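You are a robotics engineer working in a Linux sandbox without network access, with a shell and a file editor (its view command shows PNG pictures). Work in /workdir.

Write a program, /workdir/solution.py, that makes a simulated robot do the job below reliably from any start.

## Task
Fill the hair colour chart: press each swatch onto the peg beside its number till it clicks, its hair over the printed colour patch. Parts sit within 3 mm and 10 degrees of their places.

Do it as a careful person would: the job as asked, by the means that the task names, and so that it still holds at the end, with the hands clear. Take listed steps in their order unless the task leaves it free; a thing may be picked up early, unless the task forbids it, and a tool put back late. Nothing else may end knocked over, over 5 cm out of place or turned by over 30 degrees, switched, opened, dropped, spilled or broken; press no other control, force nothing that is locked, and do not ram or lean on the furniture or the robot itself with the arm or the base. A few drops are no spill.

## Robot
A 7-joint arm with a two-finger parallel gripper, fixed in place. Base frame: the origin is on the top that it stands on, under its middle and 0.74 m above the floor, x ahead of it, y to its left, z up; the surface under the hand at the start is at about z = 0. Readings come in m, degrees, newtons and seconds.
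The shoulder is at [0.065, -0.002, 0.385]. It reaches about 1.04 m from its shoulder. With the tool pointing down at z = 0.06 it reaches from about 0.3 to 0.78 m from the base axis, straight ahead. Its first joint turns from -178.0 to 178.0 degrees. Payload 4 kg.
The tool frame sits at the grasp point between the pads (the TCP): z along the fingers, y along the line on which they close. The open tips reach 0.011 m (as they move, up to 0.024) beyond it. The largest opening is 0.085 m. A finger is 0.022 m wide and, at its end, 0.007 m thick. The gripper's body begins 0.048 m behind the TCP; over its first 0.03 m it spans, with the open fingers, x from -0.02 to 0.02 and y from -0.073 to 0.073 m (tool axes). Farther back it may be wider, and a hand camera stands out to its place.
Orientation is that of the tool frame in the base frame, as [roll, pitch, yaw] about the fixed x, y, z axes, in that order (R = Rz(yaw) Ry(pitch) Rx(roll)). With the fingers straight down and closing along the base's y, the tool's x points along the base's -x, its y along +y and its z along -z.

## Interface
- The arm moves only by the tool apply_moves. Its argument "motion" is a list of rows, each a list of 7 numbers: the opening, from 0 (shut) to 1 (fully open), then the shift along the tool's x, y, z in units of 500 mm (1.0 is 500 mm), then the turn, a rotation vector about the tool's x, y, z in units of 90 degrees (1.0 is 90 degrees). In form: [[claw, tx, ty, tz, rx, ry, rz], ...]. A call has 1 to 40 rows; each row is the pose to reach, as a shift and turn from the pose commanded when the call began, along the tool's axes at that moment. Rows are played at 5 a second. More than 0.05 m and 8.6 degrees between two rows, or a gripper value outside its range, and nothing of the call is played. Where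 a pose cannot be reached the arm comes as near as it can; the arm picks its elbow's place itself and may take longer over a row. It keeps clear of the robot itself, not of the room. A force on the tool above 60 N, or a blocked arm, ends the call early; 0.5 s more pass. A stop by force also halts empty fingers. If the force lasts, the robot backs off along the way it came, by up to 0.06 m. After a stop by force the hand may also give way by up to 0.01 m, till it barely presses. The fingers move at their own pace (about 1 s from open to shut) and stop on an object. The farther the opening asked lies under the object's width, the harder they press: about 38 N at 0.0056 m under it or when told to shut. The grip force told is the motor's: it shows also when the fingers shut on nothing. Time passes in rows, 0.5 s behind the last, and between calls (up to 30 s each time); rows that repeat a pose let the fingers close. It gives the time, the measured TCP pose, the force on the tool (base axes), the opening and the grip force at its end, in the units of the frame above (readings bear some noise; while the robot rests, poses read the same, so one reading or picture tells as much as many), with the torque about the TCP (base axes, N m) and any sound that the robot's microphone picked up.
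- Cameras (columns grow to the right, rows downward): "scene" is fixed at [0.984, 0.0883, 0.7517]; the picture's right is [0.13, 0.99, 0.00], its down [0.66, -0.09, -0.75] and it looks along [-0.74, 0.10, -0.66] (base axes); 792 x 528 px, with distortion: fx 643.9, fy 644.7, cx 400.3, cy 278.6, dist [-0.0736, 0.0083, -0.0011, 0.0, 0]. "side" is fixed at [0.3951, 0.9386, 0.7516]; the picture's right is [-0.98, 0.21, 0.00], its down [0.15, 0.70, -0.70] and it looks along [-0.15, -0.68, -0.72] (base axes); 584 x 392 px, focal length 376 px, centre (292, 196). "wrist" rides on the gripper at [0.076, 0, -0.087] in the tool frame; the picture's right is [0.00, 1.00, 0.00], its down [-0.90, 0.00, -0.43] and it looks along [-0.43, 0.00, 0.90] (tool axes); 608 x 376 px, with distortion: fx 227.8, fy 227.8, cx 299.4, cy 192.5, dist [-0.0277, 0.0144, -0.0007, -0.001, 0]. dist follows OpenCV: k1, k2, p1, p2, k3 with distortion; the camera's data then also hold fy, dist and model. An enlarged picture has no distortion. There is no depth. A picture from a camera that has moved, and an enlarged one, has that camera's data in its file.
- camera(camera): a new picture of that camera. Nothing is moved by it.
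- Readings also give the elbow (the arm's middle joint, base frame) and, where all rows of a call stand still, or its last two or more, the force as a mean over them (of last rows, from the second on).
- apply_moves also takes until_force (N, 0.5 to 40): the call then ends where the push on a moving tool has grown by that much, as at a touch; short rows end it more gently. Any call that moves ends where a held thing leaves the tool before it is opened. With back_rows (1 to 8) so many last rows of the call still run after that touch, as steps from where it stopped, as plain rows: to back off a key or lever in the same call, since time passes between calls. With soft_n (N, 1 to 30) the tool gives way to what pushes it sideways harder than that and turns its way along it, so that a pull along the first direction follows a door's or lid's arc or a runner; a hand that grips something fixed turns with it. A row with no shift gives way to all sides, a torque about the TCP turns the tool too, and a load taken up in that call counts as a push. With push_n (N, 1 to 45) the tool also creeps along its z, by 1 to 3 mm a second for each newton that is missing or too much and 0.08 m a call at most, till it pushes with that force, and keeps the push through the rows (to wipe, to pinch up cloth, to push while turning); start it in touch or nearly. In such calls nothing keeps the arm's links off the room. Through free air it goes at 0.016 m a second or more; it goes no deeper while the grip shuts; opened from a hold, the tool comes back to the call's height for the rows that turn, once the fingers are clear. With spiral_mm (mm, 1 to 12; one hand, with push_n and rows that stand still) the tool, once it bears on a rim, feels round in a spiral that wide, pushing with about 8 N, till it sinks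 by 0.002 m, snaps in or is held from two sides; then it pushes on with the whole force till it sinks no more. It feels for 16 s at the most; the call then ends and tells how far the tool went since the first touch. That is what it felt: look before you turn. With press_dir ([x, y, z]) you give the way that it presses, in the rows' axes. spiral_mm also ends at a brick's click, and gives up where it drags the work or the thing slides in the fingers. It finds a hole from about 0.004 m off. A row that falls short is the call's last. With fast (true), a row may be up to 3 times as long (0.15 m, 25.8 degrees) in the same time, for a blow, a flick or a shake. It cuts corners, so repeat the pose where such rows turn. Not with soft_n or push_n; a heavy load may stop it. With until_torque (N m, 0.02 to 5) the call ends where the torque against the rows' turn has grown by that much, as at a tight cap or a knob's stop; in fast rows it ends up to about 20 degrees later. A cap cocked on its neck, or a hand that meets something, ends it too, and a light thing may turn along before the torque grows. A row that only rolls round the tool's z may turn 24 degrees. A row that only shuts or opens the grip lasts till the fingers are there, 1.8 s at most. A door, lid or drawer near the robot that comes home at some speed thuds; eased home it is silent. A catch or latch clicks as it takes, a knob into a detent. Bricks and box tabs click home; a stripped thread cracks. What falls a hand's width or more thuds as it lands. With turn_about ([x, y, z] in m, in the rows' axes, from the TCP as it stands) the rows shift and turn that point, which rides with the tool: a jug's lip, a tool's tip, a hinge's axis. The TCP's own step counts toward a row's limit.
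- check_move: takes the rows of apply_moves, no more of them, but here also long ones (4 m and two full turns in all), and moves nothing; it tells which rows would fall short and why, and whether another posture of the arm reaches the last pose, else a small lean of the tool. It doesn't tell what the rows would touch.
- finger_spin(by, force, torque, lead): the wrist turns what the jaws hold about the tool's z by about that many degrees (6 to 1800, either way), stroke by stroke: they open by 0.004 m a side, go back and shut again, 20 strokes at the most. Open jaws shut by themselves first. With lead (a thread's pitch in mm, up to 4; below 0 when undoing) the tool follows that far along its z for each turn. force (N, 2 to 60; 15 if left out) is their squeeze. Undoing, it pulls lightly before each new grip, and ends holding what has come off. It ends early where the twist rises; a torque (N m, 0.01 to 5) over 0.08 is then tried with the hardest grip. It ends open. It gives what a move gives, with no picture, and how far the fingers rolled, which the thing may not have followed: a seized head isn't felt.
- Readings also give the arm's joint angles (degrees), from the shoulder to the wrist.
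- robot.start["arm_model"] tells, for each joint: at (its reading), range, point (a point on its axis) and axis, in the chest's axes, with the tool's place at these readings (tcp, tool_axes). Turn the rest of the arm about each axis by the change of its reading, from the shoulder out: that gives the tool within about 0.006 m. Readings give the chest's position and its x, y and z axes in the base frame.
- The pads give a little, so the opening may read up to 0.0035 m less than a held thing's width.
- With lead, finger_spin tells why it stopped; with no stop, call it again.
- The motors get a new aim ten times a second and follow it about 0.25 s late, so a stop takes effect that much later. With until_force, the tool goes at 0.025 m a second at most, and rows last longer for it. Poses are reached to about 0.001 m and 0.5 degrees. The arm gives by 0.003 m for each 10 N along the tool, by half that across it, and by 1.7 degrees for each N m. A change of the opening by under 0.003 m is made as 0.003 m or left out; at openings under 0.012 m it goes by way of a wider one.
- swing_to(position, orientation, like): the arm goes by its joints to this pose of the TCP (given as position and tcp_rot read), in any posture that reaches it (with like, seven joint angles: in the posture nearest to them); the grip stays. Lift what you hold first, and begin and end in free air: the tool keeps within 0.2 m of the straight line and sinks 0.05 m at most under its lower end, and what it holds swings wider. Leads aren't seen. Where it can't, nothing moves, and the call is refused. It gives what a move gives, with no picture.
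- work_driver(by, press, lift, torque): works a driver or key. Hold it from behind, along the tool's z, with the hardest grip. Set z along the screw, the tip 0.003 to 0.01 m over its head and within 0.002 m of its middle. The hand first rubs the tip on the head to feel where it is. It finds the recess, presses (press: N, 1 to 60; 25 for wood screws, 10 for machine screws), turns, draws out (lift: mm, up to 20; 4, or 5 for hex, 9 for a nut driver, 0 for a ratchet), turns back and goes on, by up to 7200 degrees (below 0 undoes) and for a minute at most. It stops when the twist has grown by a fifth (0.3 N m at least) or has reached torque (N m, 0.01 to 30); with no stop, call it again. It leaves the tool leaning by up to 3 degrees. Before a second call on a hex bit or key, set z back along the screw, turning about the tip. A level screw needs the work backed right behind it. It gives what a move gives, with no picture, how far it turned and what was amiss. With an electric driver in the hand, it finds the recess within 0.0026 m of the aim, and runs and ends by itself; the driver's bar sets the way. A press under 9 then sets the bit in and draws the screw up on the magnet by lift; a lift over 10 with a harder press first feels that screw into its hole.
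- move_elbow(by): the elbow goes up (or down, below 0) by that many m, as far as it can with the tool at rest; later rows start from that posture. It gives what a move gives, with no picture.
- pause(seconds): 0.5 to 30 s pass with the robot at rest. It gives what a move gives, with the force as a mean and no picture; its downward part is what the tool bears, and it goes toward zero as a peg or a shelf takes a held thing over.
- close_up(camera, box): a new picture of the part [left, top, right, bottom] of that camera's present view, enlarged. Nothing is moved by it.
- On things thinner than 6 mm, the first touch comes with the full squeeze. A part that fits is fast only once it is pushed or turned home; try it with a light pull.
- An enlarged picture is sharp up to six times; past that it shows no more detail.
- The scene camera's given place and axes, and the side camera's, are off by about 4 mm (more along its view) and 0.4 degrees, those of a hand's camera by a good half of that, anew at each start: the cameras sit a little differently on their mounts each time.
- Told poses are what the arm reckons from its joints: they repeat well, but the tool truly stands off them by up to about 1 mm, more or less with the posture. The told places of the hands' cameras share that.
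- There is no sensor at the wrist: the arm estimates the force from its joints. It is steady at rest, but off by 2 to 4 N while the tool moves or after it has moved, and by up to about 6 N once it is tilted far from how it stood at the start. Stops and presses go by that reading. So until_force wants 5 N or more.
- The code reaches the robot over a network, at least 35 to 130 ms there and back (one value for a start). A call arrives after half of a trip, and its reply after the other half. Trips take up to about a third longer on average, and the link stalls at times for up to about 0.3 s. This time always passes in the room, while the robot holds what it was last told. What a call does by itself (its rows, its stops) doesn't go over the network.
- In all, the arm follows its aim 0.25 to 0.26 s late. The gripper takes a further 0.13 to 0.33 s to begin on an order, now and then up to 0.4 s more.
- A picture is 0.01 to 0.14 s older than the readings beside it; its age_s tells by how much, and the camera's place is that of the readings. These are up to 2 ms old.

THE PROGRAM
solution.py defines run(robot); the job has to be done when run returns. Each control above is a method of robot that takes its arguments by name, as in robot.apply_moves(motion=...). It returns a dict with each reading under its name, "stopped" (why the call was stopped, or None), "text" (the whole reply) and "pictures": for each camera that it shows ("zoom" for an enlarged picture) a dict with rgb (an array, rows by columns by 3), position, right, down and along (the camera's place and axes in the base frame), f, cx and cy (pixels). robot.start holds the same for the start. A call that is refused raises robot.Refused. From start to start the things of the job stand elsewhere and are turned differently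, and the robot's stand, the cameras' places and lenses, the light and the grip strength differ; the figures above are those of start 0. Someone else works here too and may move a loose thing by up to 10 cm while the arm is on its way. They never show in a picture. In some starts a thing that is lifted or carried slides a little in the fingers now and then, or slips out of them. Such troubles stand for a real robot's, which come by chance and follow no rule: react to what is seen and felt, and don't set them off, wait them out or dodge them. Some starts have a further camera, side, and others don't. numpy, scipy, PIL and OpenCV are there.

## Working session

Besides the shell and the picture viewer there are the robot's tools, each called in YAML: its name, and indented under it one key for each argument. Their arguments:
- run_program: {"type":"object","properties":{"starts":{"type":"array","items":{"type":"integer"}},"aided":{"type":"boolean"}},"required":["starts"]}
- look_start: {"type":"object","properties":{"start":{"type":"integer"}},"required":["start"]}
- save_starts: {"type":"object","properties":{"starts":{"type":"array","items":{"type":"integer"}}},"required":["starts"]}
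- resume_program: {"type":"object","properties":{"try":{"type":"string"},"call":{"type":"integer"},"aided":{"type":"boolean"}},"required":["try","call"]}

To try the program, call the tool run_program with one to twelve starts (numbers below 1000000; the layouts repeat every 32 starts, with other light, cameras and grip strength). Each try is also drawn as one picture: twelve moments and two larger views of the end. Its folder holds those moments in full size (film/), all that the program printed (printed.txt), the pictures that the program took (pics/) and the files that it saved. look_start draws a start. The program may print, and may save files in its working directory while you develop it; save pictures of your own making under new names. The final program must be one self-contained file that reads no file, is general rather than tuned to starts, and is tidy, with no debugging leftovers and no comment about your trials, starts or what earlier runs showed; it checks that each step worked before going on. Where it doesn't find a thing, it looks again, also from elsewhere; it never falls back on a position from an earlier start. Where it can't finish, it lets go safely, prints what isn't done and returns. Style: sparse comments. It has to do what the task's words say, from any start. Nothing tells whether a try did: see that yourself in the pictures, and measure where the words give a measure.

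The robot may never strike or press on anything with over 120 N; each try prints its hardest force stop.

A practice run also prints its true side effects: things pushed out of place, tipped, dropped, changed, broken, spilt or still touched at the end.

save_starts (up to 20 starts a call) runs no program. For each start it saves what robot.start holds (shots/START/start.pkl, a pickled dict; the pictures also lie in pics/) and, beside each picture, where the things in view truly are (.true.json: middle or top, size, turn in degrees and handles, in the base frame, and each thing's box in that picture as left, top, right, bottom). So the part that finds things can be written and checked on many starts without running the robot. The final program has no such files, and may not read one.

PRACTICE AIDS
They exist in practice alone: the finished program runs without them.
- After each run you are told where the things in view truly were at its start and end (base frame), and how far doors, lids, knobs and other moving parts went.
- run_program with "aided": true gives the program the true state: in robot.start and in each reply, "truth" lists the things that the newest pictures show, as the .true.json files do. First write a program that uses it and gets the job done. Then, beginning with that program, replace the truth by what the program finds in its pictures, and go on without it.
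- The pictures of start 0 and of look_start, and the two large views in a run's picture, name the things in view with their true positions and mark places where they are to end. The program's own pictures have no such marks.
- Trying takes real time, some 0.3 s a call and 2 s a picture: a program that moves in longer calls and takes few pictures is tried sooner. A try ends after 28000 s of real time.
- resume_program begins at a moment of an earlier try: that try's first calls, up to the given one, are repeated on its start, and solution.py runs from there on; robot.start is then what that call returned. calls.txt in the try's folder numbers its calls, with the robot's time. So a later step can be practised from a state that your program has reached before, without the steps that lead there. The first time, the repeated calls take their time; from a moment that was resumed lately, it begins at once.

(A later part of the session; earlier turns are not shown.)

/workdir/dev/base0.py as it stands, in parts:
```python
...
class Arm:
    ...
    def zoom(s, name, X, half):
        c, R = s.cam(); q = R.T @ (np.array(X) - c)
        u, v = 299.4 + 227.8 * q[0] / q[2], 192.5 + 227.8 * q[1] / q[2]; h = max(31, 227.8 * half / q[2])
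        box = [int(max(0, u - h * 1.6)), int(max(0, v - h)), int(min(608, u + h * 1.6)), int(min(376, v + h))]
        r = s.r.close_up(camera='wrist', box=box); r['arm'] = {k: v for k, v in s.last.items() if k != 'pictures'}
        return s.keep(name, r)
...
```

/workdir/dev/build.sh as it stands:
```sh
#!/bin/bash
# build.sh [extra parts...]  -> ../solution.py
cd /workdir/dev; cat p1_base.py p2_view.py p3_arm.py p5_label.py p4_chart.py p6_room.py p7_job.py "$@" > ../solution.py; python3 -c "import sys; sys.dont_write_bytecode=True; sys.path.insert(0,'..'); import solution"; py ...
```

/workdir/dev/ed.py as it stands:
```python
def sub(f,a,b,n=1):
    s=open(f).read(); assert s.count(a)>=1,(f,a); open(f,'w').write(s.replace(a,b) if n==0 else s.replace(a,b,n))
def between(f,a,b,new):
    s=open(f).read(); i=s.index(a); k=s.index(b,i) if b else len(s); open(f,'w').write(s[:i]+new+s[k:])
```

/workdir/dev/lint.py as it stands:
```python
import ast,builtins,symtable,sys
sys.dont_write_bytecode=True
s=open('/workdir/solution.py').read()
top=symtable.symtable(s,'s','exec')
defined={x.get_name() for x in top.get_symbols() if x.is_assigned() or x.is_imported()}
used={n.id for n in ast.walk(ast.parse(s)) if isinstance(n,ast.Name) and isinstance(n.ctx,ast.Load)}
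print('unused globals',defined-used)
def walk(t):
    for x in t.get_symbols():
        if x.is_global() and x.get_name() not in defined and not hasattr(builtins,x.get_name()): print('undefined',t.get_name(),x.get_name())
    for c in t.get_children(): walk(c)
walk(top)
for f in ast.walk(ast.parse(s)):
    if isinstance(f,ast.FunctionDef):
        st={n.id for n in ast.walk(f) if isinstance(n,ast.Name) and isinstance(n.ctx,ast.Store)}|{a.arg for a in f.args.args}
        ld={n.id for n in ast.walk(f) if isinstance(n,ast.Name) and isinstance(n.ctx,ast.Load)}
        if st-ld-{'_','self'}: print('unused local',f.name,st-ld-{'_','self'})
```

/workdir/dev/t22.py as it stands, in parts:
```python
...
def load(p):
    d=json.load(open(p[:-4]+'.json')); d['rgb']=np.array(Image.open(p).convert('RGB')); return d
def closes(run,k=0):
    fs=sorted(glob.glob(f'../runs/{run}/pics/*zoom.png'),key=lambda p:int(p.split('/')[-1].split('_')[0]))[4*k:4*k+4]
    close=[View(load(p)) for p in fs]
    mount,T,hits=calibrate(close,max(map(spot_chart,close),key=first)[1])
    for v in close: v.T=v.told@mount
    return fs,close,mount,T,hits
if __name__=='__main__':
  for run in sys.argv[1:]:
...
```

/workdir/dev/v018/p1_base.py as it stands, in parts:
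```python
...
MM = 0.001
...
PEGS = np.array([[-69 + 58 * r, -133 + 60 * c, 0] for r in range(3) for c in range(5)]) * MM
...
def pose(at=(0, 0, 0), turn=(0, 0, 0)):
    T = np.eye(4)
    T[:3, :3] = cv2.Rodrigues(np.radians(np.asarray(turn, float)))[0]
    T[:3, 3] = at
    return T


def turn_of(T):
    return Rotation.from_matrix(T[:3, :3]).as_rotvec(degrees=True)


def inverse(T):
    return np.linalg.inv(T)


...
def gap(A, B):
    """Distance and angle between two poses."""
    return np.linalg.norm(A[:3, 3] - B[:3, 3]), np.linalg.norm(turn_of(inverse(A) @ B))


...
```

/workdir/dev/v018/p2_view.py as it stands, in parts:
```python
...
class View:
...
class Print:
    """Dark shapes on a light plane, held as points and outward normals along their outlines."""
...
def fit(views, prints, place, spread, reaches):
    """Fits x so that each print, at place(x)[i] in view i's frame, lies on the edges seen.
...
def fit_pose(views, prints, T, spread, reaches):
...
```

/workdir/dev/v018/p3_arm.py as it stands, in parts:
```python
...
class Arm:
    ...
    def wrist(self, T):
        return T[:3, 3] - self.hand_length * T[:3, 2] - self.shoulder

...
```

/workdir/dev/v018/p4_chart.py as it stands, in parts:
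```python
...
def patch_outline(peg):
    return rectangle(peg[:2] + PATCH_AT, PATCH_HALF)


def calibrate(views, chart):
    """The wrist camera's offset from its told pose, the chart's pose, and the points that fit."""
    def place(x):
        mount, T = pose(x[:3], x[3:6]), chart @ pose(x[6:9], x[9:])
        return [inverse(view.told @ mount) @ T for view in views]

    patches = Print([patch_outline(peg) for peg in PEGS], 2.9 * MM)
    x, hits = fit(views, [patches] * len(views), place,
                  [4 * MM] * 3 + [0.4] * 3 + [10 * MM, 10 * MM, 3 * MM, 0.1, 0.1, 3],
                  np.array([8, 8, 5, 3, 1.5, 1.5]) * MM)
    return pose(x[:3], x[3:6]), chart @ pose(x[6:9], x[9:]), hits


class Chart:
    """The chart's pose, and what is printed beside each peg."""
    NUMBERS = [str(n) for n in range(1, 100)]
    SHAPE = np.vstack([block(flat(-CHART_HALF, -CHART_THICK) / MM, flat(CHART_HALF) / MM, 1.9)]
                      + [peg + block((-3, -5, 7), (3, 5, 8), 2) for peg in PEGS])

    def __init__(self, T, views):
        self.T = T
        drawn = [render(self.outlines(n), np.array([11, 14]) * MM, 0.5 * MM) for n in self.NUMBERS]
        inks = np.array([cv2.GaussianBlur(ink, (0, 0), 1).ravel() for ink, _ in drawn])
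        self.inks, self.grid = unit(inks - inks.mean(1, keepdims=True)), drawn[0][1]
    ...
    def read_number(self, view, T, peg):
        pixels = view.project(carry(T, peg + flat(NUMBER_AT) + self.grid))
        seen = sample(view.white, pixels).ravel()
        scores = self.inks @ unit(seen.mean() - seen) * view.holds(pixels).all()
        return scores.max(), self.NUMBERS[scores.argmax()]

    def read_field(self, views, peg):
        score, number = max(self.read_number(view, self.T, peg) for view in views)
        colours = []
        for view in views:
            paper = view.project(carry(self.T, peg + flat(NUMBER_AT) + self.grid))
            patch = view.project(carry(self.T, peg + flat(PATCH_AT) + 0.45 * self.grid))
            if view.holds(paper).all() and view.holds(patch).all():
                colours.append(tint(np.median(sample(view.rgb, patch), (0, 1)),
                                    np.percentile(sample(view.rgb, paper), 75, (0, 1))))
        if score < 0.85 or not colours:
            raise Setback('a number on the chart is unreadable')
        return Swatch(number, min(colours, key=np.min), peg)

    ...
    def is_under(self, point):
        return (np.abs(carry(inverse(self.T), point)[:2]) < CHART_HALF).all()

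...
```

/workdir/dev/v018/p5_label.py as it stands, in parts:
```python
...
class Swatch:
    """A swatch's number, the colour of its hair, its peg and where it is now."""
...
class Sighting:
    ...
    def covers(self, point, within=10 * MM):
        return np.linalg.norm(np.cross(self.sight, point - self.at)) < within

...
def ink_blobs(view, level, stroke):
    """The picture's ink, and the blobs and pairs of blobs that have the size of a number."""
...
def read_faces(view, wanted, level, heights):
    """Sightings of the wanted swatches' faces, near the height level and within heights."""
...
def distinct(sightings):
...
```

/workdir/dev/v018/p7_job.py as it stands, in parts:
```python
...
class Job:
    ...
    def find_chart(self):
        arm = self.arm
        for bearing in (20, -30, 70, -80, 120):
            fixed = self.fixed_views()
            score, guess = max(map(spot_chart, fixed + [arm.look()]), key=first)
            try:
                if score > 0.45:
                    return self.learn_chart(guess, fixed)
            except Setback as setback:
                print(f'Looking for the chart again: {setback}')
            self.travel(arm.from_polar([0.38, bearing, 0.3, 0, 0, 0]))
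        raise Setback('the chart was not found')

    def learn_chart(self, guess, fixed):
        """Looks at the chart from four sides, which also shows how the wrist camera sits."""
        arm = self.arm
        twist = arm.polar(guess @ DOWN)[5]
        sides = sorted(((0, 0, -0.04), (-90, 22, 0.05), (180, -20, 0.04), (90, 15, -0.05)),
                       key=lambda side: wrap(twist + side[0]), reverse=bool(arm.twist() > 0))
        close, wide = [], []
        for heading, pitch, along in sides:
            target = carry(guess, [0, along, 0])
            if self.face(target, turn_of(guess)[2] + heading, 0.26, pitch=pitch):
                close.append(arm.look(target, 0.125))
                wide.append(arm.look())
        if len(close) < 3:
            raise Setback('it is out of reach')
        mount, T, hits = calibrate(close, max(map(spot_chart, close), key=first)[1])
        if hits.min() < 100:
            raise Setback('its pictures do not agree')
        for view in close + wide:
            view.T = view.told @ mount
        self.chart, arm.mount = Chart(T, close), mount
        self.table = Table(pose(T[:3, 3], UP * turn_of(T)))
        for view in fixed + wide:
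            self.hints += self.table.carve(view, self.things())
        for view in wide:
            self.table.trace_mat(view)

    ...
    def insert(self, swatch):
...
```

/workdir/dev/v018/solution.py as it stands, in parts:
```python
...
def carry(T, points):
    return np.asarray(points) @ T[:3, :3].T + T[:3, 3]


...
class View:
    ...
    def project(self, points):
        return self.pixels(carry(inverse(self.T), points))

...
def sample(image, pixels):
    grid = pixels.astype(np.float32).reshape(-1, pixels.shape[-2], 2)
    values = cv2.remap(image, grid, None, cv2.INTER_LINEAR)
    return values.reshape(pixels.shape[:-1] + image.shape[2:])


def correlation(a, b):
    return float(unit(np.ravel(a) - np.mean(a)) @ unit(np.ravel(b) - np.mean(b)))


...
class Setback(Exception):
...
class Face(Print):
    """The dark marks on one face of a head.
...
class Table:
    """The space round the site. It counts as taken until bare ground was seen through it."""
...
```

View /workdir/v/m.png

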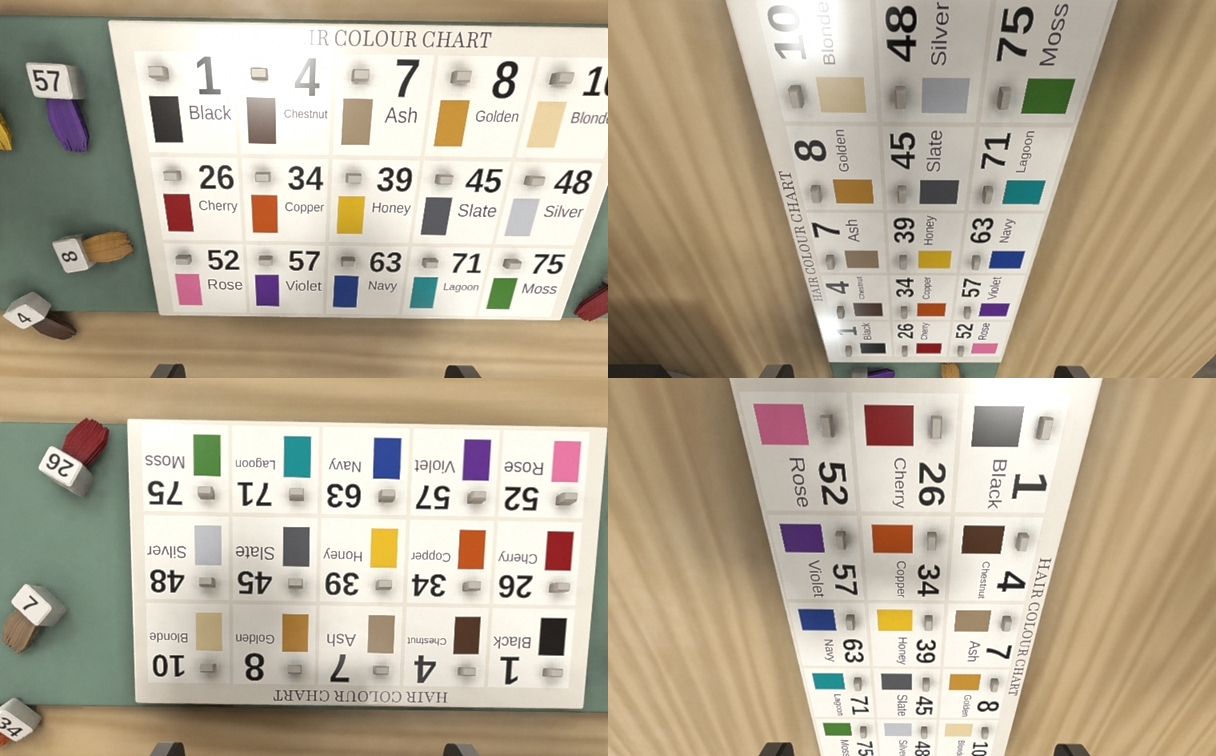

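```bash
cd /workdir/dev; cat > t23.py <<'EOF'
from t22 import *
patches = Print([patch_outline(peg) for peg in PEGS], 2.9 * MM)
def show(run,k=0):
    fs,close,mount,T,hits=closes(run,k)
    print(run,k,hits,T[:3,3]*1000,turn_of(T),'mount',mount[:3,3]*1000,turn_of(mount))
    for p,v in zip(fs,close):
        n=int(p.split('/')[-1].split('_')[0]); w=load(p.rsplit('/',1)[0]+f'/{n+1:03d}_wrist.png'); W=View(w,mount)
        T1,h=fit_pose([v],[patches],T,[5*MM]*3+[2,2,2],np.array([5,3,1.5,1.5])*MM)
        T2,h2=fit_pose([W],[patches],T,[5*MM]*3+[2,2,2],np.array([5,3,2,2])*MM)
        d=inverse(T)@T1; d2=inverse(T)@T2
        print('  age',load(p)['age_s'],w['age_s'],'moved',np.array(gap(v.told,W.told))*[1000,1],'| zoom',d[:3,3]*1000,turn_of(d),h,'| wide',d2[:3,3]*1000,turn_of(d2),h2)
for a in sys.argv[1:]:
    r,_,k=a.partition(','); show(r,int(k or 0))
EOF
python3 t23.py 018_start102 018_start102,1 018_start102,2 018_start96 018_start97 018_start99 018_start105
```

```text
018_start102 0 [449 386 366 431] [345.65 310.54  21.89] [ 0.04 -0.03  0.65] mount [-3.59 -0.28 -2.89] [-0.2   0.44 -1.21]
  age 0.092 0.116 moved [0.1  0.01] | zoom [-0.03  0.02 -0.14] [ 0.   -0.16 -0.03] [450] | wide [-0.29  0.09 -0.28] [-0.05 -0.17 -0.01] [450]
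  age 0.115 0.095 moved [0.1 0. ] | zoom [-0.08 -0.4  -0.96] [-0.    0.51 -0.06] [450] | wide [-0.14 -0.54 -1.03] [ 0.11  0.38 -0.05] [450]
  age 0.115 0.119 moved [0. 0.] | zoom [ 0.24 -0.37 -0.83] [-0.22  0.06 -0.03] [449] | wide [ 0.19 -0.31 -0.9 ] [-0.23  0.05 -0.09] [449]
  age 0.11 0.091 moved [0.1  0.01] | zoom [0.09 0.02 0.37] [ 0.22 -0.2  -0.02] [450] | wide [0.12 0.03 0.24] [ 0.14 -0.08 -0.01] [416]
018_start102 1 [346 319 388 428] [345.56 310.62  22.56] [0.03 0.   0.72] mount [-3.36 -0.18 -3.32] [-0.23  0.43 -1.31]
  age 0.109 0.09 moved [0.14 0.01] | zoom [0.39 0.04 0.29] [ 0.23 -0.3  -0.05] [450] | wide [0.49 0.15 0.08] [ 0.16 -0.3  -0.09] [420]
  age 0.091 0.115 moved [0.   0.01] | zoom [ 0.26 -0.7  -1.12] [-0.16  0.07 -0.01] [450] | wide [ 0.28 -0.59 -1.27] [-0.26  0.06 -0.05] [448]
  age 0.121 0.101 moved [0.1  0.01] | zoom [-0.01 -0.42 -0.91] [-0.08  0.46 -0.12] [444] | wide [-0.01 -0.41 -1.1 ] [ 0.05  0.56 -0.13] [432]
  age 0.1 0.09 moved [0.   0.01] | zoom [-0.21  0.05 -0.12] [-0.03 -0.26 -0.05] [450] | wide [-0.31  0.04 -0.3 ] [-0.04 -0.15 -0.02] [450]
018_start102 2 [432 402 372 421] [345.51 310.62  23.03] [0.07 0.03 0.68] mount [-3.52  0.33 -3.76] [-0.16  0.47 -1.26]
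  age 0.102 0.116 moved [0.1  0.01] | zoom [-0.18  0.05 -0.1 ] [ 0.01 -0.08 -0.05] [450] | wide [-0.22  0.07 -0.12] [-0.05 -0.12 -0.05] [450]
  age 0.096 0.119 moved [0.1  0.01] | zoom [-0.02 -0.38 -0.7 ] [-0.06  0.45 -0.1 ] [440] | wide [-0.09 -0.35 -0.92] [-0.01  0.4  -0.11] [430]
  age 0.112 0.102 moved [0.1  0.01] | zoom [ 0.18 -0.31 -0.84] [-0.24 -0.02 -0.03] [449] | wide [ 0.21 -0.42 -0.95] [-0.33  0.07 -0.06] [450]
  age 0.12 0.101 moved [0.   0.01] | zoom [ 0.27 -0.01  0.29] [ 0.13 -0.25 -0.03] [450] | wide [ 0.36  0.03 -0.1 ] [ 0.08 -0.35 -0.07] [422]
018_start96 0 [450 450 447 401] [344.93 259.38  21.91] [ 0.01 -0.03 -0.22] mount [ 0.75  3.08 -2.97] [ 0.12 -0.28  0.11]
  age 0.019 0.023 moved [0.1  0.01] | zoom [ 0.13  0.03 -0.  ] [-0.03  0.06  0.  ] [450] | wide [ 0.02  0.04 -0.09] [-0.04  0.2   0.  ] [450]
  age 0.015 0.022 moved [0.   0.01] | zoom [-0.02  0.19  0.44] [ 0.02 -0.17  0.06] [450] | wide [-0.01  0.26  0.31] [0.2  0.   0.07] [450]
  age 0.031 0.038 moved [0.1  0.02] | zoom [ 0.04  0.11 -0.06] [-0.01 -0.1  -0.01] [448] | wide [ 0.14  0.15 -0.19] [-0.09 -0.09 -0.02] [450]
  age 0.033 0.027 moved [0.1  0.02] | zoom [-0.17 -0.14  0.09] [-0.19  0.22  0.03] [417] | wide [-0.15 -0.22 -0.03] [-0.3  0.4 -0. ] [408]
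018_start97 0 [450 448 444 448] [344.99 309.87  22.22] [-0.01 -0.02 -0.07] mount [ 1.84  2.35 -5.63] [0.09 0.2  0.05]
  age 0.035 0.031 moved [0.   0.01] | zoom [-0.09  0.03 -0.24] [0.02 0.07 0.  ] [444] | wide [-0.16  0.03 -0.39] [-0.01  0.32 -0.01] [444]
  age 0.037 0.046 moved [0.   0.01] | zoom [0.04 0.07 0.19] [ 0.02 -0.01  0.03] [450] | wide [ 0.09  0.08 -0.46] [ 0.22 -0.09  0.04] [450]
  age 0.021 0.03 moved [0.1  0.02] | zoom [-0.01 -0.03 -0.24] [-0.02 -0.21 -0.  ] [446] | wide [ 0.05 -0.06 -0.4 ] [-0.09 -0.15 -0.02] [438]
  age 0.022 0.021 moved [0.   0.01] | zoom [ 0.09 -0.09  0.34] [-0.09  0.13 -0.  ] [450] | wide [ 0.21 -0.02  0.22] [-0.24  0.23 -0.03] [389]
018_start99 0 [434 436 445 426] [345.86 310.19  21.92] [ 0.06 -0.02 -0.09] mount [ 0.49 -0.92 -5.05] [-0.1  -0.17  0.21]
  age 0.053 0.046 moved [0.1  0.01] | zoom [ 0.19 -0.07  0.18] [ 0.01 -0.08 -0.03] [450] | wide [0.19 0.01 0.08] [ 0.02 -0.02 -0.04] [450]
  age 0.043 0.046 moved [0.   0.01] | zoom [-0.06  0.06 -0.03] [0.11 0.04 0.02] [436] | wide [-0.06  0.04 -0.21] [ 0.14 -0.01  0.02] [419]
  age 0.055 0.035 moved [0.1  0.01] | zoom [ 0.15 -0.02 -0.26] [-0.02 -0.07 -0.03] [449] | wide [ 0.28 -0.1  -0.36] [-0.05  0.01 -0.03] [450]
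  age 0.052 0.032 moved [0.1  0.01] | zoom [-0.22 -0.12  0.29] [-0.03  0.15  0.07] [431] | wide [-0.3  -0.18 -0.04] [-0.13  0.06  0.1 ] [405]
018_start105 0 [450 444 446 442] [345.41 260.17  21.5 ] [ 0.1  -0.01  0.22] mount [0.83 0.5  0.22] [-0.07  0.17 -0.35]
  age 0.033 0.033 moved [0.14 0.02] | zoom [0.04 0.05 0.06] [-0.03 -0.11 -0.01] [450] | wide [-0.06  0.01  0.  ] [-0.04  0.02  0.01] [450]
  age 0.018 0.042 moved [0.1  0.01] | zoom [ 0.03 -0.22 -0.18] [-0.03  0.13  0.02] [444] | wide [-0.02 -0.25 -0.42] [-0.02 -0.13  0.01] [431]
  age 0.032 0.042 moved [0.   0.01] | zoom [ 0.08  0.12 -0.23] [-0.14 -0.01 -0.06] [450] | wide [ 0.09  0.12 -0.29] [-0.12 -0.07 -0.04] [450]
  age 0.022 0.023 moved [0.14 0.01] | zoom [-0.07 -0.16  0.19] [-0.1  -0.09 -0.  ] [450] | wide [-0.07 -0.05 -0.17] [-0.24 -0.12  0.  ] [424]
```

```bash
cd /workdir/dev; ls ../runs | grep -E '^01[78]' | tr '\n' ' '; cat > t24.py <<'EOF'
from t22 import *
from multiprocessing import Pool
import time
cv2.setNumThreads(1)
def cal2(views, chart, st, sr):
    def place(x):
        mount, T, *strays = (pose(*y) for y in x.reshape(-1, 2, 3))
        return [inverse(view.told @ mount @ stray) @ chart @ T for view, stray in zip(views, strays)]
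    patches = Print([patch_outline(peg) for peg in PEGS], 2.9 * MM)
    x, hits = fit(views, [patches] * len(views), place,
                  [3*MM,3*MM,4 * MM] + [0.25] * 3 + [10 * MM, 10 * MM, 3 * MM, 0.1, 0.1, 3] + ([st*MM]*3+[sr]*3)*len(views),
                  np.array([8, 8, 5, 3, 1.5, 1.5]) * MM)
    return pose(x[:3], x[3:6]), chart @ pose(x[6:9], x[9:12]), hits
def one(run):
    fs,close,mount,T,hits=closes(run)
    for v in close: v.T=v.told
    g=max(map(spot_chart,close),key=first)[1]
    out=[(mount,T,hits)]+[cal2(close,g,*p) for p in ((0.5,0.08),)]
    return run,[np.r_[(T[:2,3]*1000-[45,10]+25)%50-25,T[2,3]*1000-22,turn_of(T)[2],m[:3,3]*1000,turn_of(m),h.min()] for m,T,h in out]
if __name__=='__main__':
    runs=sorted(p.split('/')[-1] for p in glob.glob('../runs/01[78]_*'))
    R=Pool(4).map(one,runs)
    for run,o in R: print(run[4:],*[np.array2string(x,precision=1,floatmode='fixed') for x in o])
    A=np.array([o for _,o in R]); print(A.mean(0)); print(A.std(0))
EOF
time OMP_NUM_THREADS=1 python3 t24.py
```

```text
017_start68 017_start74 017_start76 017_start78 017_start80 017_start81 017_start83 017_start84 017_start86 017_start88 017_start92 017_start95 018_start101 018_start102 018_start103 018_start104 018_start105 018_start107 018_start109 018_start111 018_start96 018_start97 018_start98 018_start99 start68 [ -0.3   0.3   0.3   0.1   1.2   0.0  -4.3   0.2  -0.0  -0.1 443.0] [ -0.2   0.2  -0.1   0.0   1.3  -0.3  -4.0   0.1  -0.1  -0.0 449.0]
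start74 [  0.1  -0.2   0.2  -0.1   2.7   0.6  -1.2   0.1   0.1   0.1 450.0] [  0.1  -0.2  -0.0  -0.1   2.7   0.2  -1.0   0.0   0.1   0.0 444.0]
start76 [  1.2  -0.3  -0.8  -0.6   2.8   0.4   1.5   0.1  -0.3   0.7 313.0] [  1.1  -0.4  -0.1   0.1   2.4   0.6   1.3   0.1  -0.1   0.0 408.0]
start78 [  1.4   1.3  -1.7   0.4   2.1  -2.1   0.8   0.1   0.0  -0.0 420.0] [  1.3   1.1  -1.1   0.3   2.3  -1.9   0.3   0.1  -0.0   0.0 444.0]
start80 [  0.1  -0.1   1.5   0.1   2.2   1.6  -0.9  -0.2   0.1   0.0 367.0] [  0.2  -0.2   1.0   0.2   2.0   1.8  -0.4  -0.0   0.1   0.0 423.0]
start81 [  0.6   0.7  -1.6  -0.1  -0.1  -0.1   2.2   0.0  -0.1   0.2 370.0] [  0.5   0.6  -1.0   0.1  -0.0  -0.0   1.7  -0.0  -0.1   0.0 411.0]
start83 [  0.2   0.0   0.4   0.1   0.7  -0.0   1.6   0.1   0.2  -0.2 445.0] [  0.2  -0.1   0.1  -0.0   0.9  -0.2   1.8   0.1   0.1  -0.1 445.0]
start84 [-17.9  21.7   0.9 -44.9  -1.2   3.3  -1.3   0.2   0.3  -0.3 337.0] [-17.8  21.6  -0.1 -45.1  -1.2   2.8  -0.6   0.2   0.2  -0.1 450.0]
start86 [  0.5  -0.2  -0.5  -0.2   0.7   0.5   0.7   0.0  -0.2   0.1 439.0] [  0.4  -0.3  -0.4   0.0   0.5   0.4   0.6  -0.0  -0.1  -0.1 449.0]
start88 [  0.3  -0.2  -0.8   0.1   1.8   0.7  -2.3   0.2   0.0  -0.3 396.0] [  0.2  -0.3  -0.9  -0.1   1.9   0.1  -2.3   0.1  -0.0  -0.1 424.0]
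start92 [ -0.4  -0.4   0.3  -0.1  -2.3   2.9  -4.7   0.1  -0.3   0.4 444.0] [ -0.4  -0.4  -0.1   0.2  -2.4   2.5  -4.3   0.0  -0.2   0.1 449.0]
start95 [ -0.5   0.2   0.1   0.4   0.9   0.1  -2.4  -0.1   0.4  -0.2 448.0] [ -0.4   0.2  -0.3   0.1   1.3  -0.3  -2.1  -0.1   0.2   0.0 450.0]
start101 [ -0.0   0.3  -0.1   0.2   0.0   1.8   1.6   0.1   0.1  -0.2 404.0] [ -0.0   0.3  -0.1   0.1   0.1   1.6   1.6   0.1   0.1  -0.1 419.0]
start102 [  0.7   0.5  -0.1   0.7  -3.6  -0.3  -2.9  -0.2   0.4  -1.2 366.0] [  0.8   0.2  -1.3  -0.4  -2.8  -0.5  -2.3  -0.1   0.1  -0.3 449.0]
start103 [  0.1  -0.3  -0.4  -0.2  -0.1   3.0   1.7   0.0  -0.1   0.4 406.0] [  0.1  -0.2  -0.1   0.1  -0.3   2.7   1.4  -0.1   0.0   0.1 421.0]
start104 [  0.0   0.2  -0.1   0.1   0.5   1.1   2.4   0.1   0.2   0.0 443.0] [  0.1   0.2  -0.2   0.1   0.7   0.8   2.4   0.1   0.1   0.1 448.0]
start105 [  0.4   0.2  -0.5   0.2   0.8   0.5   0.2  -0.1   0.2  -0.4 442.0] [  0.4   0.1  -0.6  -0.1   1.1   0.4   0.2  -0.1   0.0  -0.1 444.0]
start107 [  0.4  -0.1   0.4  -0.1  -0.9  -0.5   0.4   0.2   0.0   0.0 440.0] [  0.4  -0.1   0.4   0.0  -0.9  -0.7   0.4   0.1   0.0  -0.0 444.0]
start109 [  0.2  -0.1  -0.1   0.3  -1.5   0.2  -4.6   0.1  -0.1  -0.2 428.0] [  0.3  -0.1  -0.6   0.1  -1.2  -0.1  -4.3   0.1  -0.2  -0.1 427.0]
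start111 [ -0.2  -0.8   0.7  -0.2   0.8   0.0  -1.4   0.1   0.1   0.4 449.0] [ -0.2  -0.7   0.5  -0.0   0.7  -0.4  -1.3  -0.0   0.1   0.2 449.0]
start96 [ -0.1  -0.6  -0.1  -0.2   0.7   3.1  -3.0   0.1  -0.3   0.1 401.0] [ -0.0  -0.5  -0.3   0.0   0.6   2.6  -2.8   0.0  -0.2  -0.1 417.0]
start97 [ -0.0  -0.1   0.2  -0.1   1.8   2.4  -5.6   0.1   0.2   0.1 444.0] [  0.1  -0.1  -0.6  -0.0   2.0   1.6  -5.0   0.0   0.2   0.0 444.0]
start98 [  0.1  -1.1   1.5  -0.1  -0.6   1.4  -1.3  -0.0  -0.1   0.1 432.0] [  0.1  -1.0   0.9   0.0  -0.7   0.8  -0.8  -0.1  -0.0  -0.0 434.0]
start99 [  0.9   0.2  -0.1  -0.1   0.5  -0.9  -5.1  -0.1  -0.2   0.2 426.0] [  0.9   0.1  -0.1   0.1   0.5  -1.0  -5.0  -0.1  -0.1   0.0 430.0]
[[ -0.51   0.87  -0.02  -1.84   0.42   0.81  -1.16   0.05   0.02  -0.01 414.71]
 [ -0.5    0.82  -0.22  -1.84   0.48   0.56  -1.02   0.02   0.01  -0.02 436.33]]
[[ 3.65  4.36  0.76  8.98  1.52  1.35  2.46  0.11  0.19  0.35 37.71]
 [ 3.63  4.35  0.55  9.01  1.44  1.24  2.27  0.08  0.12  0.09 13.69]]
real	0m53.315s
user	1m42.991s
sys	0m1.254s
```

```bash
cd /workdir/dev; cat > e2.py <<'EOF'
from ed import *
between('p4_chart.py',"def calibrate","\n\nclass Chart",'''def calibrate(views, chart):
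    """The chart's pose, the wrist camera's offset on its mount, and its true pose for each view."""
    def unpack(x):
        shift, mount, *strays = (pose(*part) for part in x.reshape(-1, 2, 3))
        return chart @ shift, mount, [v.told @ mount @ stray for v, stray in zip(views, strays)]

    def place(x):
        T, _, eyes = unpack(x)
        return inverse(eyes) @ T

    patches = Print([patch_outline(peg) for peg in PEGS], 2.9 * MM)
    spread = ([10 * MM, 10 * MM, 3 * MM, 0.1, 0.1, 3] + [3 * MM, 3 * MM, 4 * MM, 0.3, 0.3, 0.3]
              + ([0.5 * MM] * 3 + [0.08] * 3) * len(views))
    x, hits = fit(views, [patches] * len(views), place, spread,
                  np.array([8, 8, 5, 3, 1.5, 1.5]) * MM)
    if hits.min() < 150:
        raise Setback('its pictures do not agree')
    return unpack(x)
''')
f='p7_job.py'
between(f,"        mount, T, hits = calibrate","        self.table = Table(",'''        T, arm.mount, eyes = calibrate(close, max(map(spot_chart, close), key=first)[1])
        for view, eye in zip(close + wide, eyes * 2):
            view.T = eye
        self.chart = Chart(T, close + wide)
''')
sub(f,"for bearing in (20, -30, 70, -80, 120):","for distance, bearing in (0.26, 20), (0.3, 65), (0.28, -25), (0.33, 45):")
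sub(f,"self.learn_chart(guess, fixed)","self.learn_chart(guess, distance, fixed)")
sub(f,"def learn_chart(self, guess, fixed)","def learn_chart(self, guess, distance, fixed)")
sub(f,"heading, 0.26, pitch=pitch","heading, distance, pitch=pitch")
EOF
python3 e2.py; ./build.sh; python3 lint.py; cat > t25.py <<'EOF'
import sys,json,glob,time; sys.dont_write_bytecode=True; sys.path.insert(0,'..')
from solution import *
from PIL import Image
from multiprocessing import Pool
cv2.setNumThreads(1)
np.set_printoptions(suppress=True,precision=2,linewidth=200)
def load(p):
    d=json.load(open(p[:-4]+'.json')); d['rgb']=np.array(Image.open(p).convert('RGB')); return d
def one(run):
    fs=sorted(glob.glob(f'../runs/{run}/pics/*zoom.png'),key=lambda p:int(p.split('/')[-1].split('_')[0]))[:4]
    close=[View(load(p)) for p in fs]; wide=[View(load(p.rsplit('/',1)[0]+f"/{int(p.split('/')[-1].split('_')[0])+1:03d}_wrist.png")) for p in fs]
    t=time.time(); T,m,eyes=calibrate(close,max(map(spot_chart,close),key=first)[1]); t=time.time()-t
    for v,e in zip(close+wide,eyes*2): v.T=e
    c=Chart(T,close+wide); c0=Chart(T,close)
    S=np.array([[c.read_number(v,T,p)[0] for v in close+wide] for p in PEGS])
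    ok=' '.join(s.number for s in c.swatches)=='1 4 7 8 10 26 34 39 45 48 52 57 63 71 75'
    dc=max(np.abs(a.colour-b.colour).max() for a,b in zip(c.swatches,c0.swatches))
    return f'{run} {ok} {t:.1f}s best {S.max(1).min():.3f} close {S[:,:4].max(1).min():.3f} wide {S[:,4:].max(1).min():.3f} n>.85 {(S>0.85).sum(1).min()} dcol {dc:.2f}'
if __name__=='__main__':
    print('\n'.join(Pool(4).map(one,sorted(p.split('/')[-1] for p in glob.glob('../runs/01[78]_*')))))
EOF
OMP_NUM_THREADS=1 python3 t25.py
```

```text
1549 ../solution.py
unused globals {'run'}
unused local trace_mat {'seen'}multiprocessing.pool.RemoteTraceback: 
"""
Traceback (most recent call last):
  File "/workdir/dev/t25.py", line 11, in one
    close=[View(load(p)) for p in fs]; wide=[View(load(p.rsplit('/',1)[0]+f"/{int(p.split('/')[-1].split('_')[0])+1:03d}_wrist.png")) for p in fs]
                                                  ~~~~^^^^^^^^^^^^^^^^^^^^^^^^^^^^^^^^^^^^^^^^^^^^^^^^^^^^^^^^^^^^^^^^^^^^^^^^^^^^^^
  File "/workdir/dev/t25.py", line 8, in load
    d=json.load(open(p[:-4]+'.json')); d['rgb']=np.array(Image.open(p).convert('RGB')); return d
                ~~~~^^^^^^^^^^^^^^^^
FileNotFoundError: [Errno 2] No such file or directory: '../runs/017_start76/pics/012_wrist.json'
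"""

The above exception was the direct cause of the following exception:

Traceback (most recent call last):
  File "/workdir/dev/t25.py", line 20, in <module>
    print('\n'.join(Pool(4).map(one,sorted(p.split('/')[-1] for p in glob.glob('../runs/01[78]_*')))))
                    ~~~~~~~~~~~^^^^^^^^^^^^^^^^^^^^^^^^^^^^^^^^^^^^^^^^^^^^^^^^^^^^^^^^^^^^^^^^^^^^^
FileNotFoundError: [Errno 2] No such file or directory: '../runs/017_start76/pics/012_wrist.json'
```

```bash
cd /workdir/dev; ls ../runs/017_start76/pics | grep png | head -14 | tr '\n' ' '; python3 - <<'EOF'
from ed import *
between('t25.py',"    close=[View","    t=time",'''    num=lambda p:int(p.split('/')[-1].split('_')[0]); ws=sorted(glob.glob(f'../runs/{run}/pics/*wrist.png'),key=num)
    close=[View(load(p)) for p in fs]; wide=[View(load(next((w for w in ws if 0<num(w)-num(p)<3),p))) for p in fs]
''')
EOF
OMP_NUM_THREADS=1 python3 t25.py
```

```text
000_scene.png 000_side.png 000_wrist.png 001_scene.png 002_side.png 003_wrist.png 006_zoom.png 007_wrist.png 011_zoom.png 013_wrist.png 018_zoom.png 019_wrist.png 024_zoom.png 025_wrist.png 017_start68 True 3.4s best 0.976 close 0.948 wide 0.976 n>.85 6 dcol 0.00
017_start74 True 3.6s best 0.966 close 0.933 wide 0.966 n>.85 4 dcol 0.00
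017_start76 True 4.4s best 0.961 close 0.941 wide 0.961 n>.85 6 dcol 0.00
017_start78 True 3.5s best 0.975 close 0.941 wide 0.975 n>.85 6 dcol 0.08
017_start80 True 4.6s best 0.982 close 0.953 wide 0.980 n>.85 5 dcol 0.16
017_start81 True 3.9s best 0.974 close 0.971 wide 0.974 n>.85 5 dcol 0.04
017_start83 True 3.9s best 0.947 close 0.945 wide 0.947 n>.85 3 dcol 0.00
017_start84 True 3.6s best 0.972 close 0.938 wide 0.972 n>.85 5 dcol 0.06
017_start86 True 3.8s best 0.975 close 0.946 wide 0.969 n>.85 3 dcol 0.00
017_start88 True 3.6s best 0.959 close 0.945 wide 0.938 n>.85 5 dcol 0.00
017_start92 True 3.6s best 0.968 close 0.968 wide 0.966 n>.85 4 dcol 0.00
017_start95 True 3.6s best 0.981 close 0.935 wide 0.981 n>.85 3 dcol 0.02
018_start101 True 3.6s best 0.965 close 0.948 wide 0.965 n>.85 5 dcol 0.09
018_start102 True 3.7s best 0.977 close 0.948 wide 0.972 n>.85 3 dcol 0.07
018_start103 True 3.6s best 0.973 close 0.957 wide 0.973 n>.85 4 dcol 0.00
018_start104 True 3.6s best 0.975 close 0.948 wide 0.975 n>.85 4 dcol 0.17
018_start105 True 3.6s best 0.976 close 0.939 wide 0.976 n>.85 4 dcol 0.12
018_start107 True 4.0s best 0.973 close 0.941 wide 0.973 n>.85 4 dcol 0.00
018_start109 True 3.9s best 0.955 close 0.943 wide 0.955 n>.85 5 dcol 0.02
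018_start111 True 4.1s best 0.970 close 0.946 wide 0.970 n>.85 3 dcol 0.00
018_start96 True 3.7s best 0.971 close 0.962 wide 0.971 n>.85 6 dcol 0.00
018_start97 True 4.3s best 0.977 close 0.969 wide 0.977 n>.85 6 dcol 0.01
018_start98 True 4.0s best 0.963 close 0.951 wide 0.963 n>.85 3 dcol 0.05
018_start99 True 3.8s best 0.974 close 0.934 wide 0.953 n>.85 3 dcol 0.01
```

```bash
cd /workdir/dev; python3 - <<'EOF'
from ed import *
sub('p4_chart.py',"        return Swatch(number, min(colours, key=np.min), peg)","        # Glare pales a patch in some views, so one of the darker readings counts.\n        return Swatch(number, sorted(colours, key=np.min)[len(colours) // 4], peg)")
EOF
./build.sh; cat > t26.py <<'EOF'
import sys,json,glob,cv2,numpy as np
out=[]
for run,x,y in (('018_start99',.392,.177),('018_start105',.392,.127)):
    num=lambda p:int(p.split('/')[-1].split('_')[0])
    for p in sorted(glob.glob(f'../runs/{run}/pics/*zoom.json'),key=num):
        d=json.load(open(p)); P=np.array(d['position']); 
        ray=np.array(d['along'])+np.array(d['right'])*(304-d['cx'])/d['f']+np.array(d['down'])*(188-d['cy'])/d['f']
        q=P+ray*(0.066-P[2])/ray[2]
        if d['f']>900 and np.hypot(q[0]-x,q[1]-y)<0.02:
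            print(p,P,d['f']); im=cv2.imread(p[:-5]+'.png'); out.append(cv2.resize(im,(480,297)))
while len(out)%2: out.append(out[0]*0)
cv2.imwrite('../v/m.png',np.vstack([np.hstack(out[i:i+2]) for i in range(0,len(out),2)]))
EOF
python3 t26.py
```

```text
1550 ../solution.py
../runs/018_start99/pics/396_zoom.json [0.3589 0.2041 0.1867] 1351.7
../runs/018_start99/pics/413_zoom.json [0.3166 0.1764 0.162 ] 1287.4
../runs/018_start99/pics/419_zoom.json [0.3178 0.1756 0.165 ] 1340.9
../runs/018_start105/pics/348_zoom.json [0.3762 0.153  0.1899] 1292.6
../runs/018_start105/pics/371_zoom.json [0.4686 0.1299 0.1623] 1237.3
```

View /workdir/v/m.png

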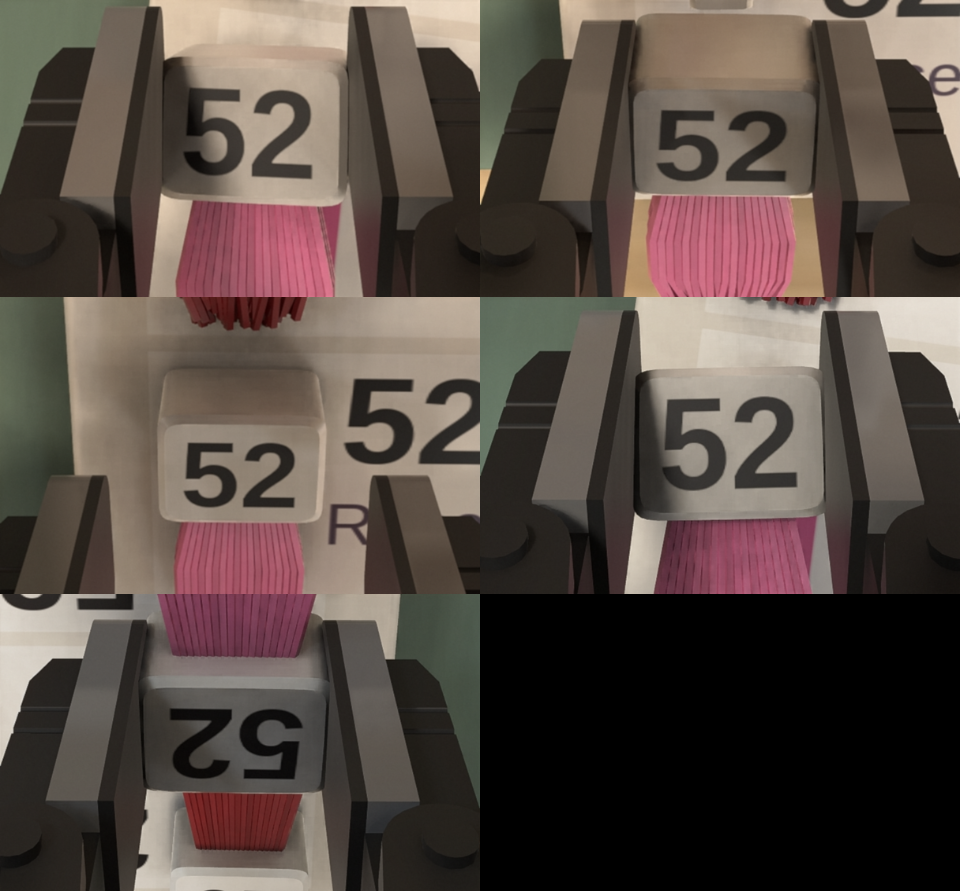

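```bash
cd /workdir/dev; cat > t27.py <<'EOF'
from t25 import *
ims=[]
for run,n in (('018_start99',396),('018_start105',348),('018_start99',413)):
    v=View(load(f'../runs/{run}/pics/{n}_zoom.png'))
    sw=[Swatch(k,np.array([0,-0.7,-0.3]),PEGS[0]) for k in '1 4 7 8 10 26 34 39 45 48 52 57 63 71 75'.split()]
    z=0.066
    ink,blobs=ink_blobs(v,z,5.2*MM)
    R=read_faces(v,{s:s.label for s in sw},z,(z-.012,z+.012))
    print(run,n,len(blobs),[(s.swatch.number,round(s.likeness,3),round(s.merit,3),s.at*1000) for s in R])
    im=cv2.cvtColor((np.clip(ink,0,1)*255).astype(np.uint8),cv2.COLOR_GRAY2BGR)
    for b in blobs: im[b[:,0],b[:,1],2]=255
    ims.append(cv2.resize(im,(400,248)))
cv2.imwrite('../v/m.png',np.hstack(ims))
EOF
python3 t27.py; grep -n "" ../runs/018_start99/calls.txt | sed -n '1,3p'
```

```text
018_start99 396 22 []
018_start105 348 17 [('52', 0.844, np.float64(0.811), array([392.57, 128.56,  68.49])), ('52', 0.844, np.float64(0.811), array([392.57, 128.56,  68.49]))]
018_start99 413 29 [('52', 0.973, np.float64(0.947), array([395.65, 177.31,  62.18]))]
1:1 0.5 s camera
2:2 0.6 s camera
3:3 0.6 s camera
```

View /workdir/v/m.png

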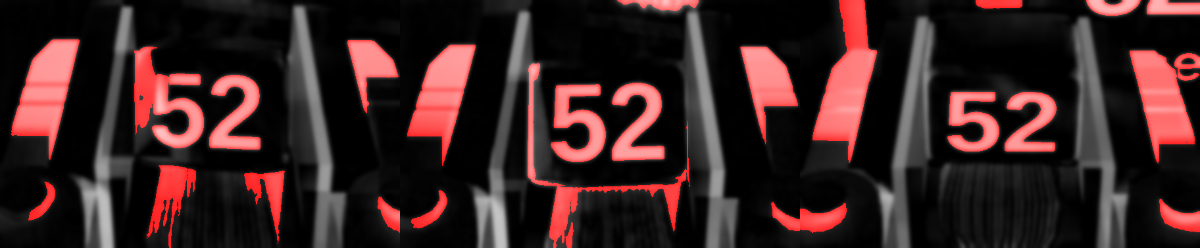

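```bash
cd /workdir/dev; cat > t28.py <<'EOF'
from t25 import *
import solution
old=Face.likeness
def new(self, view, T):
    seen = sample(view.white, view.project(carry(T, self.grid)))
    seen = cv2.GaussianBlur(seen, (0, 0), 0.8)
    n=len(self.window)
    paper = cv2.morphologyEx(np.pad(seen,n,'edge'), cv2.MORPH_CLOSE, self.window)[n:-n,n:-n]
    return correlation(-seen / (paper + 5), self.ink)
for f in old,new:
  Face.likeness=f
  for run,n in (('018_start99',396),('018_start105',348),('018_start99',413),('018_start105',371)):
    v=View(load(f'../runs/{run}/pics/{n}_zoom.png'))
    sw=[Swatch(k,np.array([0,-0.7,-0.3]),PEGS[0]) for k in '1 4 7 8 10 26 34 39 45 48 52 57 63 71 75'.split()]
    z=0.066
    R=read_faces(v,{s:s.label for s in sw},z,(z-.012,z+.012))
    print(f.__name__,run,n,[(s.swatch.number,round(s.likeness,3),round(float(s.merit),3)) for s in R])
EOF
python3 t28.py; cat rp.py
```

```text
likeness 018_start99 396 []
likeness 018_start105 348 [('52', 0.844, 0.811), ('52', 0.844, 0.811)]
likeness 018_start99 413 [('52', 0.973, 0.947)]
likeness 018_start105 371 [('52', 0.978, 0.941)]
new 018_start99 396 []
new 018_start105 348 [('52', 0.98, 0.947)]
new 018_start99 413 [('52', 0.983, 0.957)]
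new 018_start105 371 [('52', 0.986, 0.949)]
"""replay(run): a Job with chart, table and swatches from a run's logged pictures"""
import os; os.chdir('/workdir/dev')
exec(''.join(open(f).read() for f in 'p1_base.py p2_view.py p3_arm.py p5_label.py p4_chart.py p6_room.py p7_job.py'.split()))
import pickle,time,sys,json,glob,types
from mont import mont
np.set_printoptions(suppress=True,linewidth=160,precision=3)
def D(T): return None if T is None else f"{np.round(T[:3,3]*1000,1)} tilt{angle(T[:3,2],UP):.1f} yaw{np.degrees(np.arctan2(T[1,0],T[0,0])):.0f}"
def replay(run,upto=21):
    L=pickle.load(open(f'../runs/{run}/log.pkl','rb')); n=int(run.split('start')[1])%32
    j=Job(types.SimpleNamespace(start=pickle.load(open(f'../shots/{n}/start.pkl','rb'))))
    V=[View(p) for _,p in L['log'][:upto]]
    fixed=[View(dict(json.load(open(f)),rgb=cv2.imread(f[:-4]+'png')[...,::-1])) for f in glob.glob(f'../runs/{run}/pics/000_s*.json')]
    j.arm.mount=calibrate(V[1:9:2],L['site'])[0]
    for v in V[:9]: v.T=v.told@j.arm.mount
    j.chart=Chart(L['site'],V[1:9:2]); j.table=Table(L['site'])
    for v in fixed+V[2:9:2]: j.hints+=j.table.carve(v,j.things())
    for v in V[2:9:2]: j.table.trace_mat(v)
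    for k in range(9,upto-1,2):
        pair=sorted(V[k:k+2],key=lambda v:v.f[0]); j.arm.look=lambda *a:pair.pop()
        j.scan(L['site'][:3,3],0)
    j.L=L; j.sw={s.number:s for s in j.chart.swatches}
    return j
```

```bash
cd /workdir/dev; nproc; ls ../runs | grep -E '^016' | tr '\n' ' '; cat > t29.py <<'EOF'
from t25 import *
import pickle
old=Face.likeness
def new(self, view, T):
    seen = sample(view.white, view.project(carry(T, self.grid)))
    seen = cv2.GaussianBlur(seen, (0, 0), 0.8)
    n=len(self.window)
    paper = cv2.morphologyEx(np.pad(seen,n,'edge'), cv2.MORPH_CLOSE, self.window)[n:-n,n:-n]
    return correlation(-seen / (paper + 5), self.ink)
num=lambda p:int(p.split('/')[-1].split('_')[0])
def one(run):
    fs=sorted(glob.glob(f'../runs/{run}/pics/*zoom.png'),key=num)
    close=[View(load(p)) for p in fs[:4]]
    T,m,eyes=calibrate(close,max(map(spot_chart,close),key=first)[1])
    for v,e in zip(close,eyes): v.T=e
    c=Chart(T,close); out=[]
    for p in fs[4:]:
        v=View(load(p),m); res=[]
        z=0.066 if v.T[2,3]>0.15 and v.f[0]>1100 else 0.024
        for f in old,new:
            Face.likeness=f
            R=read_faces(v,c.labels,z,(0.008,0.078 if z>0.05 else 0.055))
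            res.append([(s.swatch.number,s.likeness,float(s.merit),s.at,max([o.merit for o in R if o.swatch is not s.swatch and s.covers(o.at)],default=0),c.is_under(s.at)) for s in distinct(R)])
        out.append((run,num(p),*res))
    return out
if __name__=='__main__':
    R=sum(Pool(4).map(one,[f'018_start{n}' for n in (96,99,101,104,105,107,109,111)],1),[])
    pickle.dump(R,open('/tmp/t29.pkl','wb'))
    D=[];G=[]
    for run,n,a,b in R:
        A={x[0]:x for x in a}; B={x[0]:x for x in b}
        for k in {*A,*B}:
            if k in A and k in B and np.linalg.norm(A[k][3]-B[k][3])<0.01: D.append((A[k][2],B[k][2])); G.append((A[k][2]-A[k][4],B[k][2]-B[k][4]))
            else: print(run,n,k,*[(t,round(X[k][1],2),round(X[k][2],2),np.round(X[k][3]*1000)) for t,X in (('old',A),('new',B)) if k in X])
    print(len(D),np.percentile(D,[1,5,25,50],0).round(3).tolist(),np.percentile(G,[0,0.5,1,5],0).round(3).tolist())
EOF
time OMP_NUM_THREADS=1 python3 t29.py > /tmp/t29.txt; wc -l /tmp/t29.txt; tail -70 /tmp/t29.txt
```

```text
2
016_start1 016_start14 016_start16 016_start17 016_start20 016_start6 016_start7 016_start9 46 /tmp/t29.txt
018_start96 196 63 ('new', 0.91, 0.87, array([371., 573.,  24.]))
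018_start96 228 34 ('new', 0.94, 0.85, array([313., 208.,  63.]))
018_start96 305 7 ('new', 0.86, 0.83, array([427., 386.,   8.]))
018_start96 352 7 ('new', 0.87, 0.84, array([417., 202.,  31.]))
018_start96 352 39 ('new', 0.98, 0.84, array([377., 250.,  60.]))
018_start96 396 26 ('new', 0.95, 0.83, array([372., 198.,  62.]))
018_start99 371 7 ('new', 0.88, 0.85, array([429., 437.,   8.]))
018_start99 493 26 ('new', 0.96, 0.84, array([373., 247.,  60.]))
018_start101 263 39 ('old', 0.99, 0.88, array([361., 318.,  59.])) ('new', 0.96, 0.89, array([331., 297.,  63.]))
018_start101 336 7 ('new', 0.87, 0.83, array([416., 249.,  30.]))
018_start101 336 52 ('new', 0.9, 0.87, array([415., 196.,  56.]))
018_start101 336 34 ('new', 0.91, 0.87, array([324., 243.,  31.]))
018_start101 360 26 ('new', 0.97, 0.93, array([334., 178.,  38.]))
018_start101 446 7 ('new', 0.87, 0.84, array([411., 255.,  23.]))
018_start101 470 26 ('new', 0.96, 0.84, array([371., 249.,  60.]))
018_start104 121 26 ('new', 0.91, 0.83, array([247., 182.,  61.]))
018_start104 380 45 ('new', 0.95, 0.92, array([322., 311.,  60.]))
018_start104 402 26 ('new', 0.96, 0.85, array([321., 197.,  59.]))
018_start104 428 75 ('old', 0.95, 0.88, array([343., 367.,  62.])) ('new', 0.98, 0.93, array([321., 388.,  61.]))
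018_start105 208 4 ('new', 0.87, 0.83, array([324., 395.,  10.]))
018_start105 219 7 ('old', 0.98, 0.97, array([272., 251.,  34.])) ('new', 0.98, 0.97, array([280., 244.,  41.]))
018_start105 219 26 ('new', 0.98, 0.86, array([360., 146.,  62.]))
018_start105 220 1 ('new', 0.86, 0.84, array([276., 127.,  35.]))
018_start105 246 34 ('new', 0.99, 0.87, array([361., 207.,  60.]))
018_start105 348 52 ('new', 0.98, 0.95, array([393., 130.,  68.]))
018_start105 393 39 ('new', 0.98, 0.84, array([378., 250.,  58.]))
018_start105 416 45 ('new', 0.93, 0.9, array([373., 311.,  61.]))
018_start105 439 26 ('new', 0.96, 0.83, array([372., 198.,  60.]))
018_start105 464 34 ('new', 0.96, 0.83, array([370., 255.,  57.]))
018_start107 159 34 ('new', 0.97, 0.86, array([297., 291.,  62.]))
018_start107 288 71 ('new', 0.94, 0.89, array([377.,   3.,  17.]))
018_start107 488 26 ('new', 0.94, 0.83, array([325., 233.,  60.]))
018_start107 511 26 ('new', 0.96, 0.83, array([372., 248.,  60.]))
018_start109 161 75 ('new', 0.98, 0.97, array([320., 693.,  23.]))
018_start109 217 34 ('new', 0.96, 0.87, array([312., 257.,  63.]))
018_start109 243 52 ('new', 0.9, 0.86, array([403., 234.,  60.]))
018_start109 363 7 ('new', 0.9, 0.87, array([414., 254.,  19.]))
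018_start109 387 7 ('new', 0.88, 0.86, array([421., 274.,  51.]))
018_start109 419 7 ('new', 0.88, 0.85, array([390., 392.,  25.]))
018_start109 429 7 ('old', 0.95, 0.95, array([273., 297.,  27.])) ('new', 0.97, 0.97, array([284., 298.,  55.]))
018_start111 270 7 ('new', 0.87, 0.84, array([381., 330.,  61.]))
018_start111 321 57 ('old', 0.99, 0.91, array([423., 191.,  53.])) ('new', 0.97, 0.94, array([324.,  73.,  24.]))
018_start111 370 7 ('new', 0.86, 0.83, array([421., 208.,  43.]))
018_start111 396 26 ('new', 0.96, 0.84, array([372., 197.,  61.]))
018_start111 419 34 ('new', 0.96, 0.84, array([372., 256.,  60.]))
1897 [[0.855, 0.869], [0.888, 0.901], [0.945, 0.951], [0.962, 0.964]] [[0.016, 0.019], [0.093, 0.086], [0.099, 0.092], [0.85, 0.863]]
real	4m27.779s
user	8m48.241s
sys	0m0.571s
```

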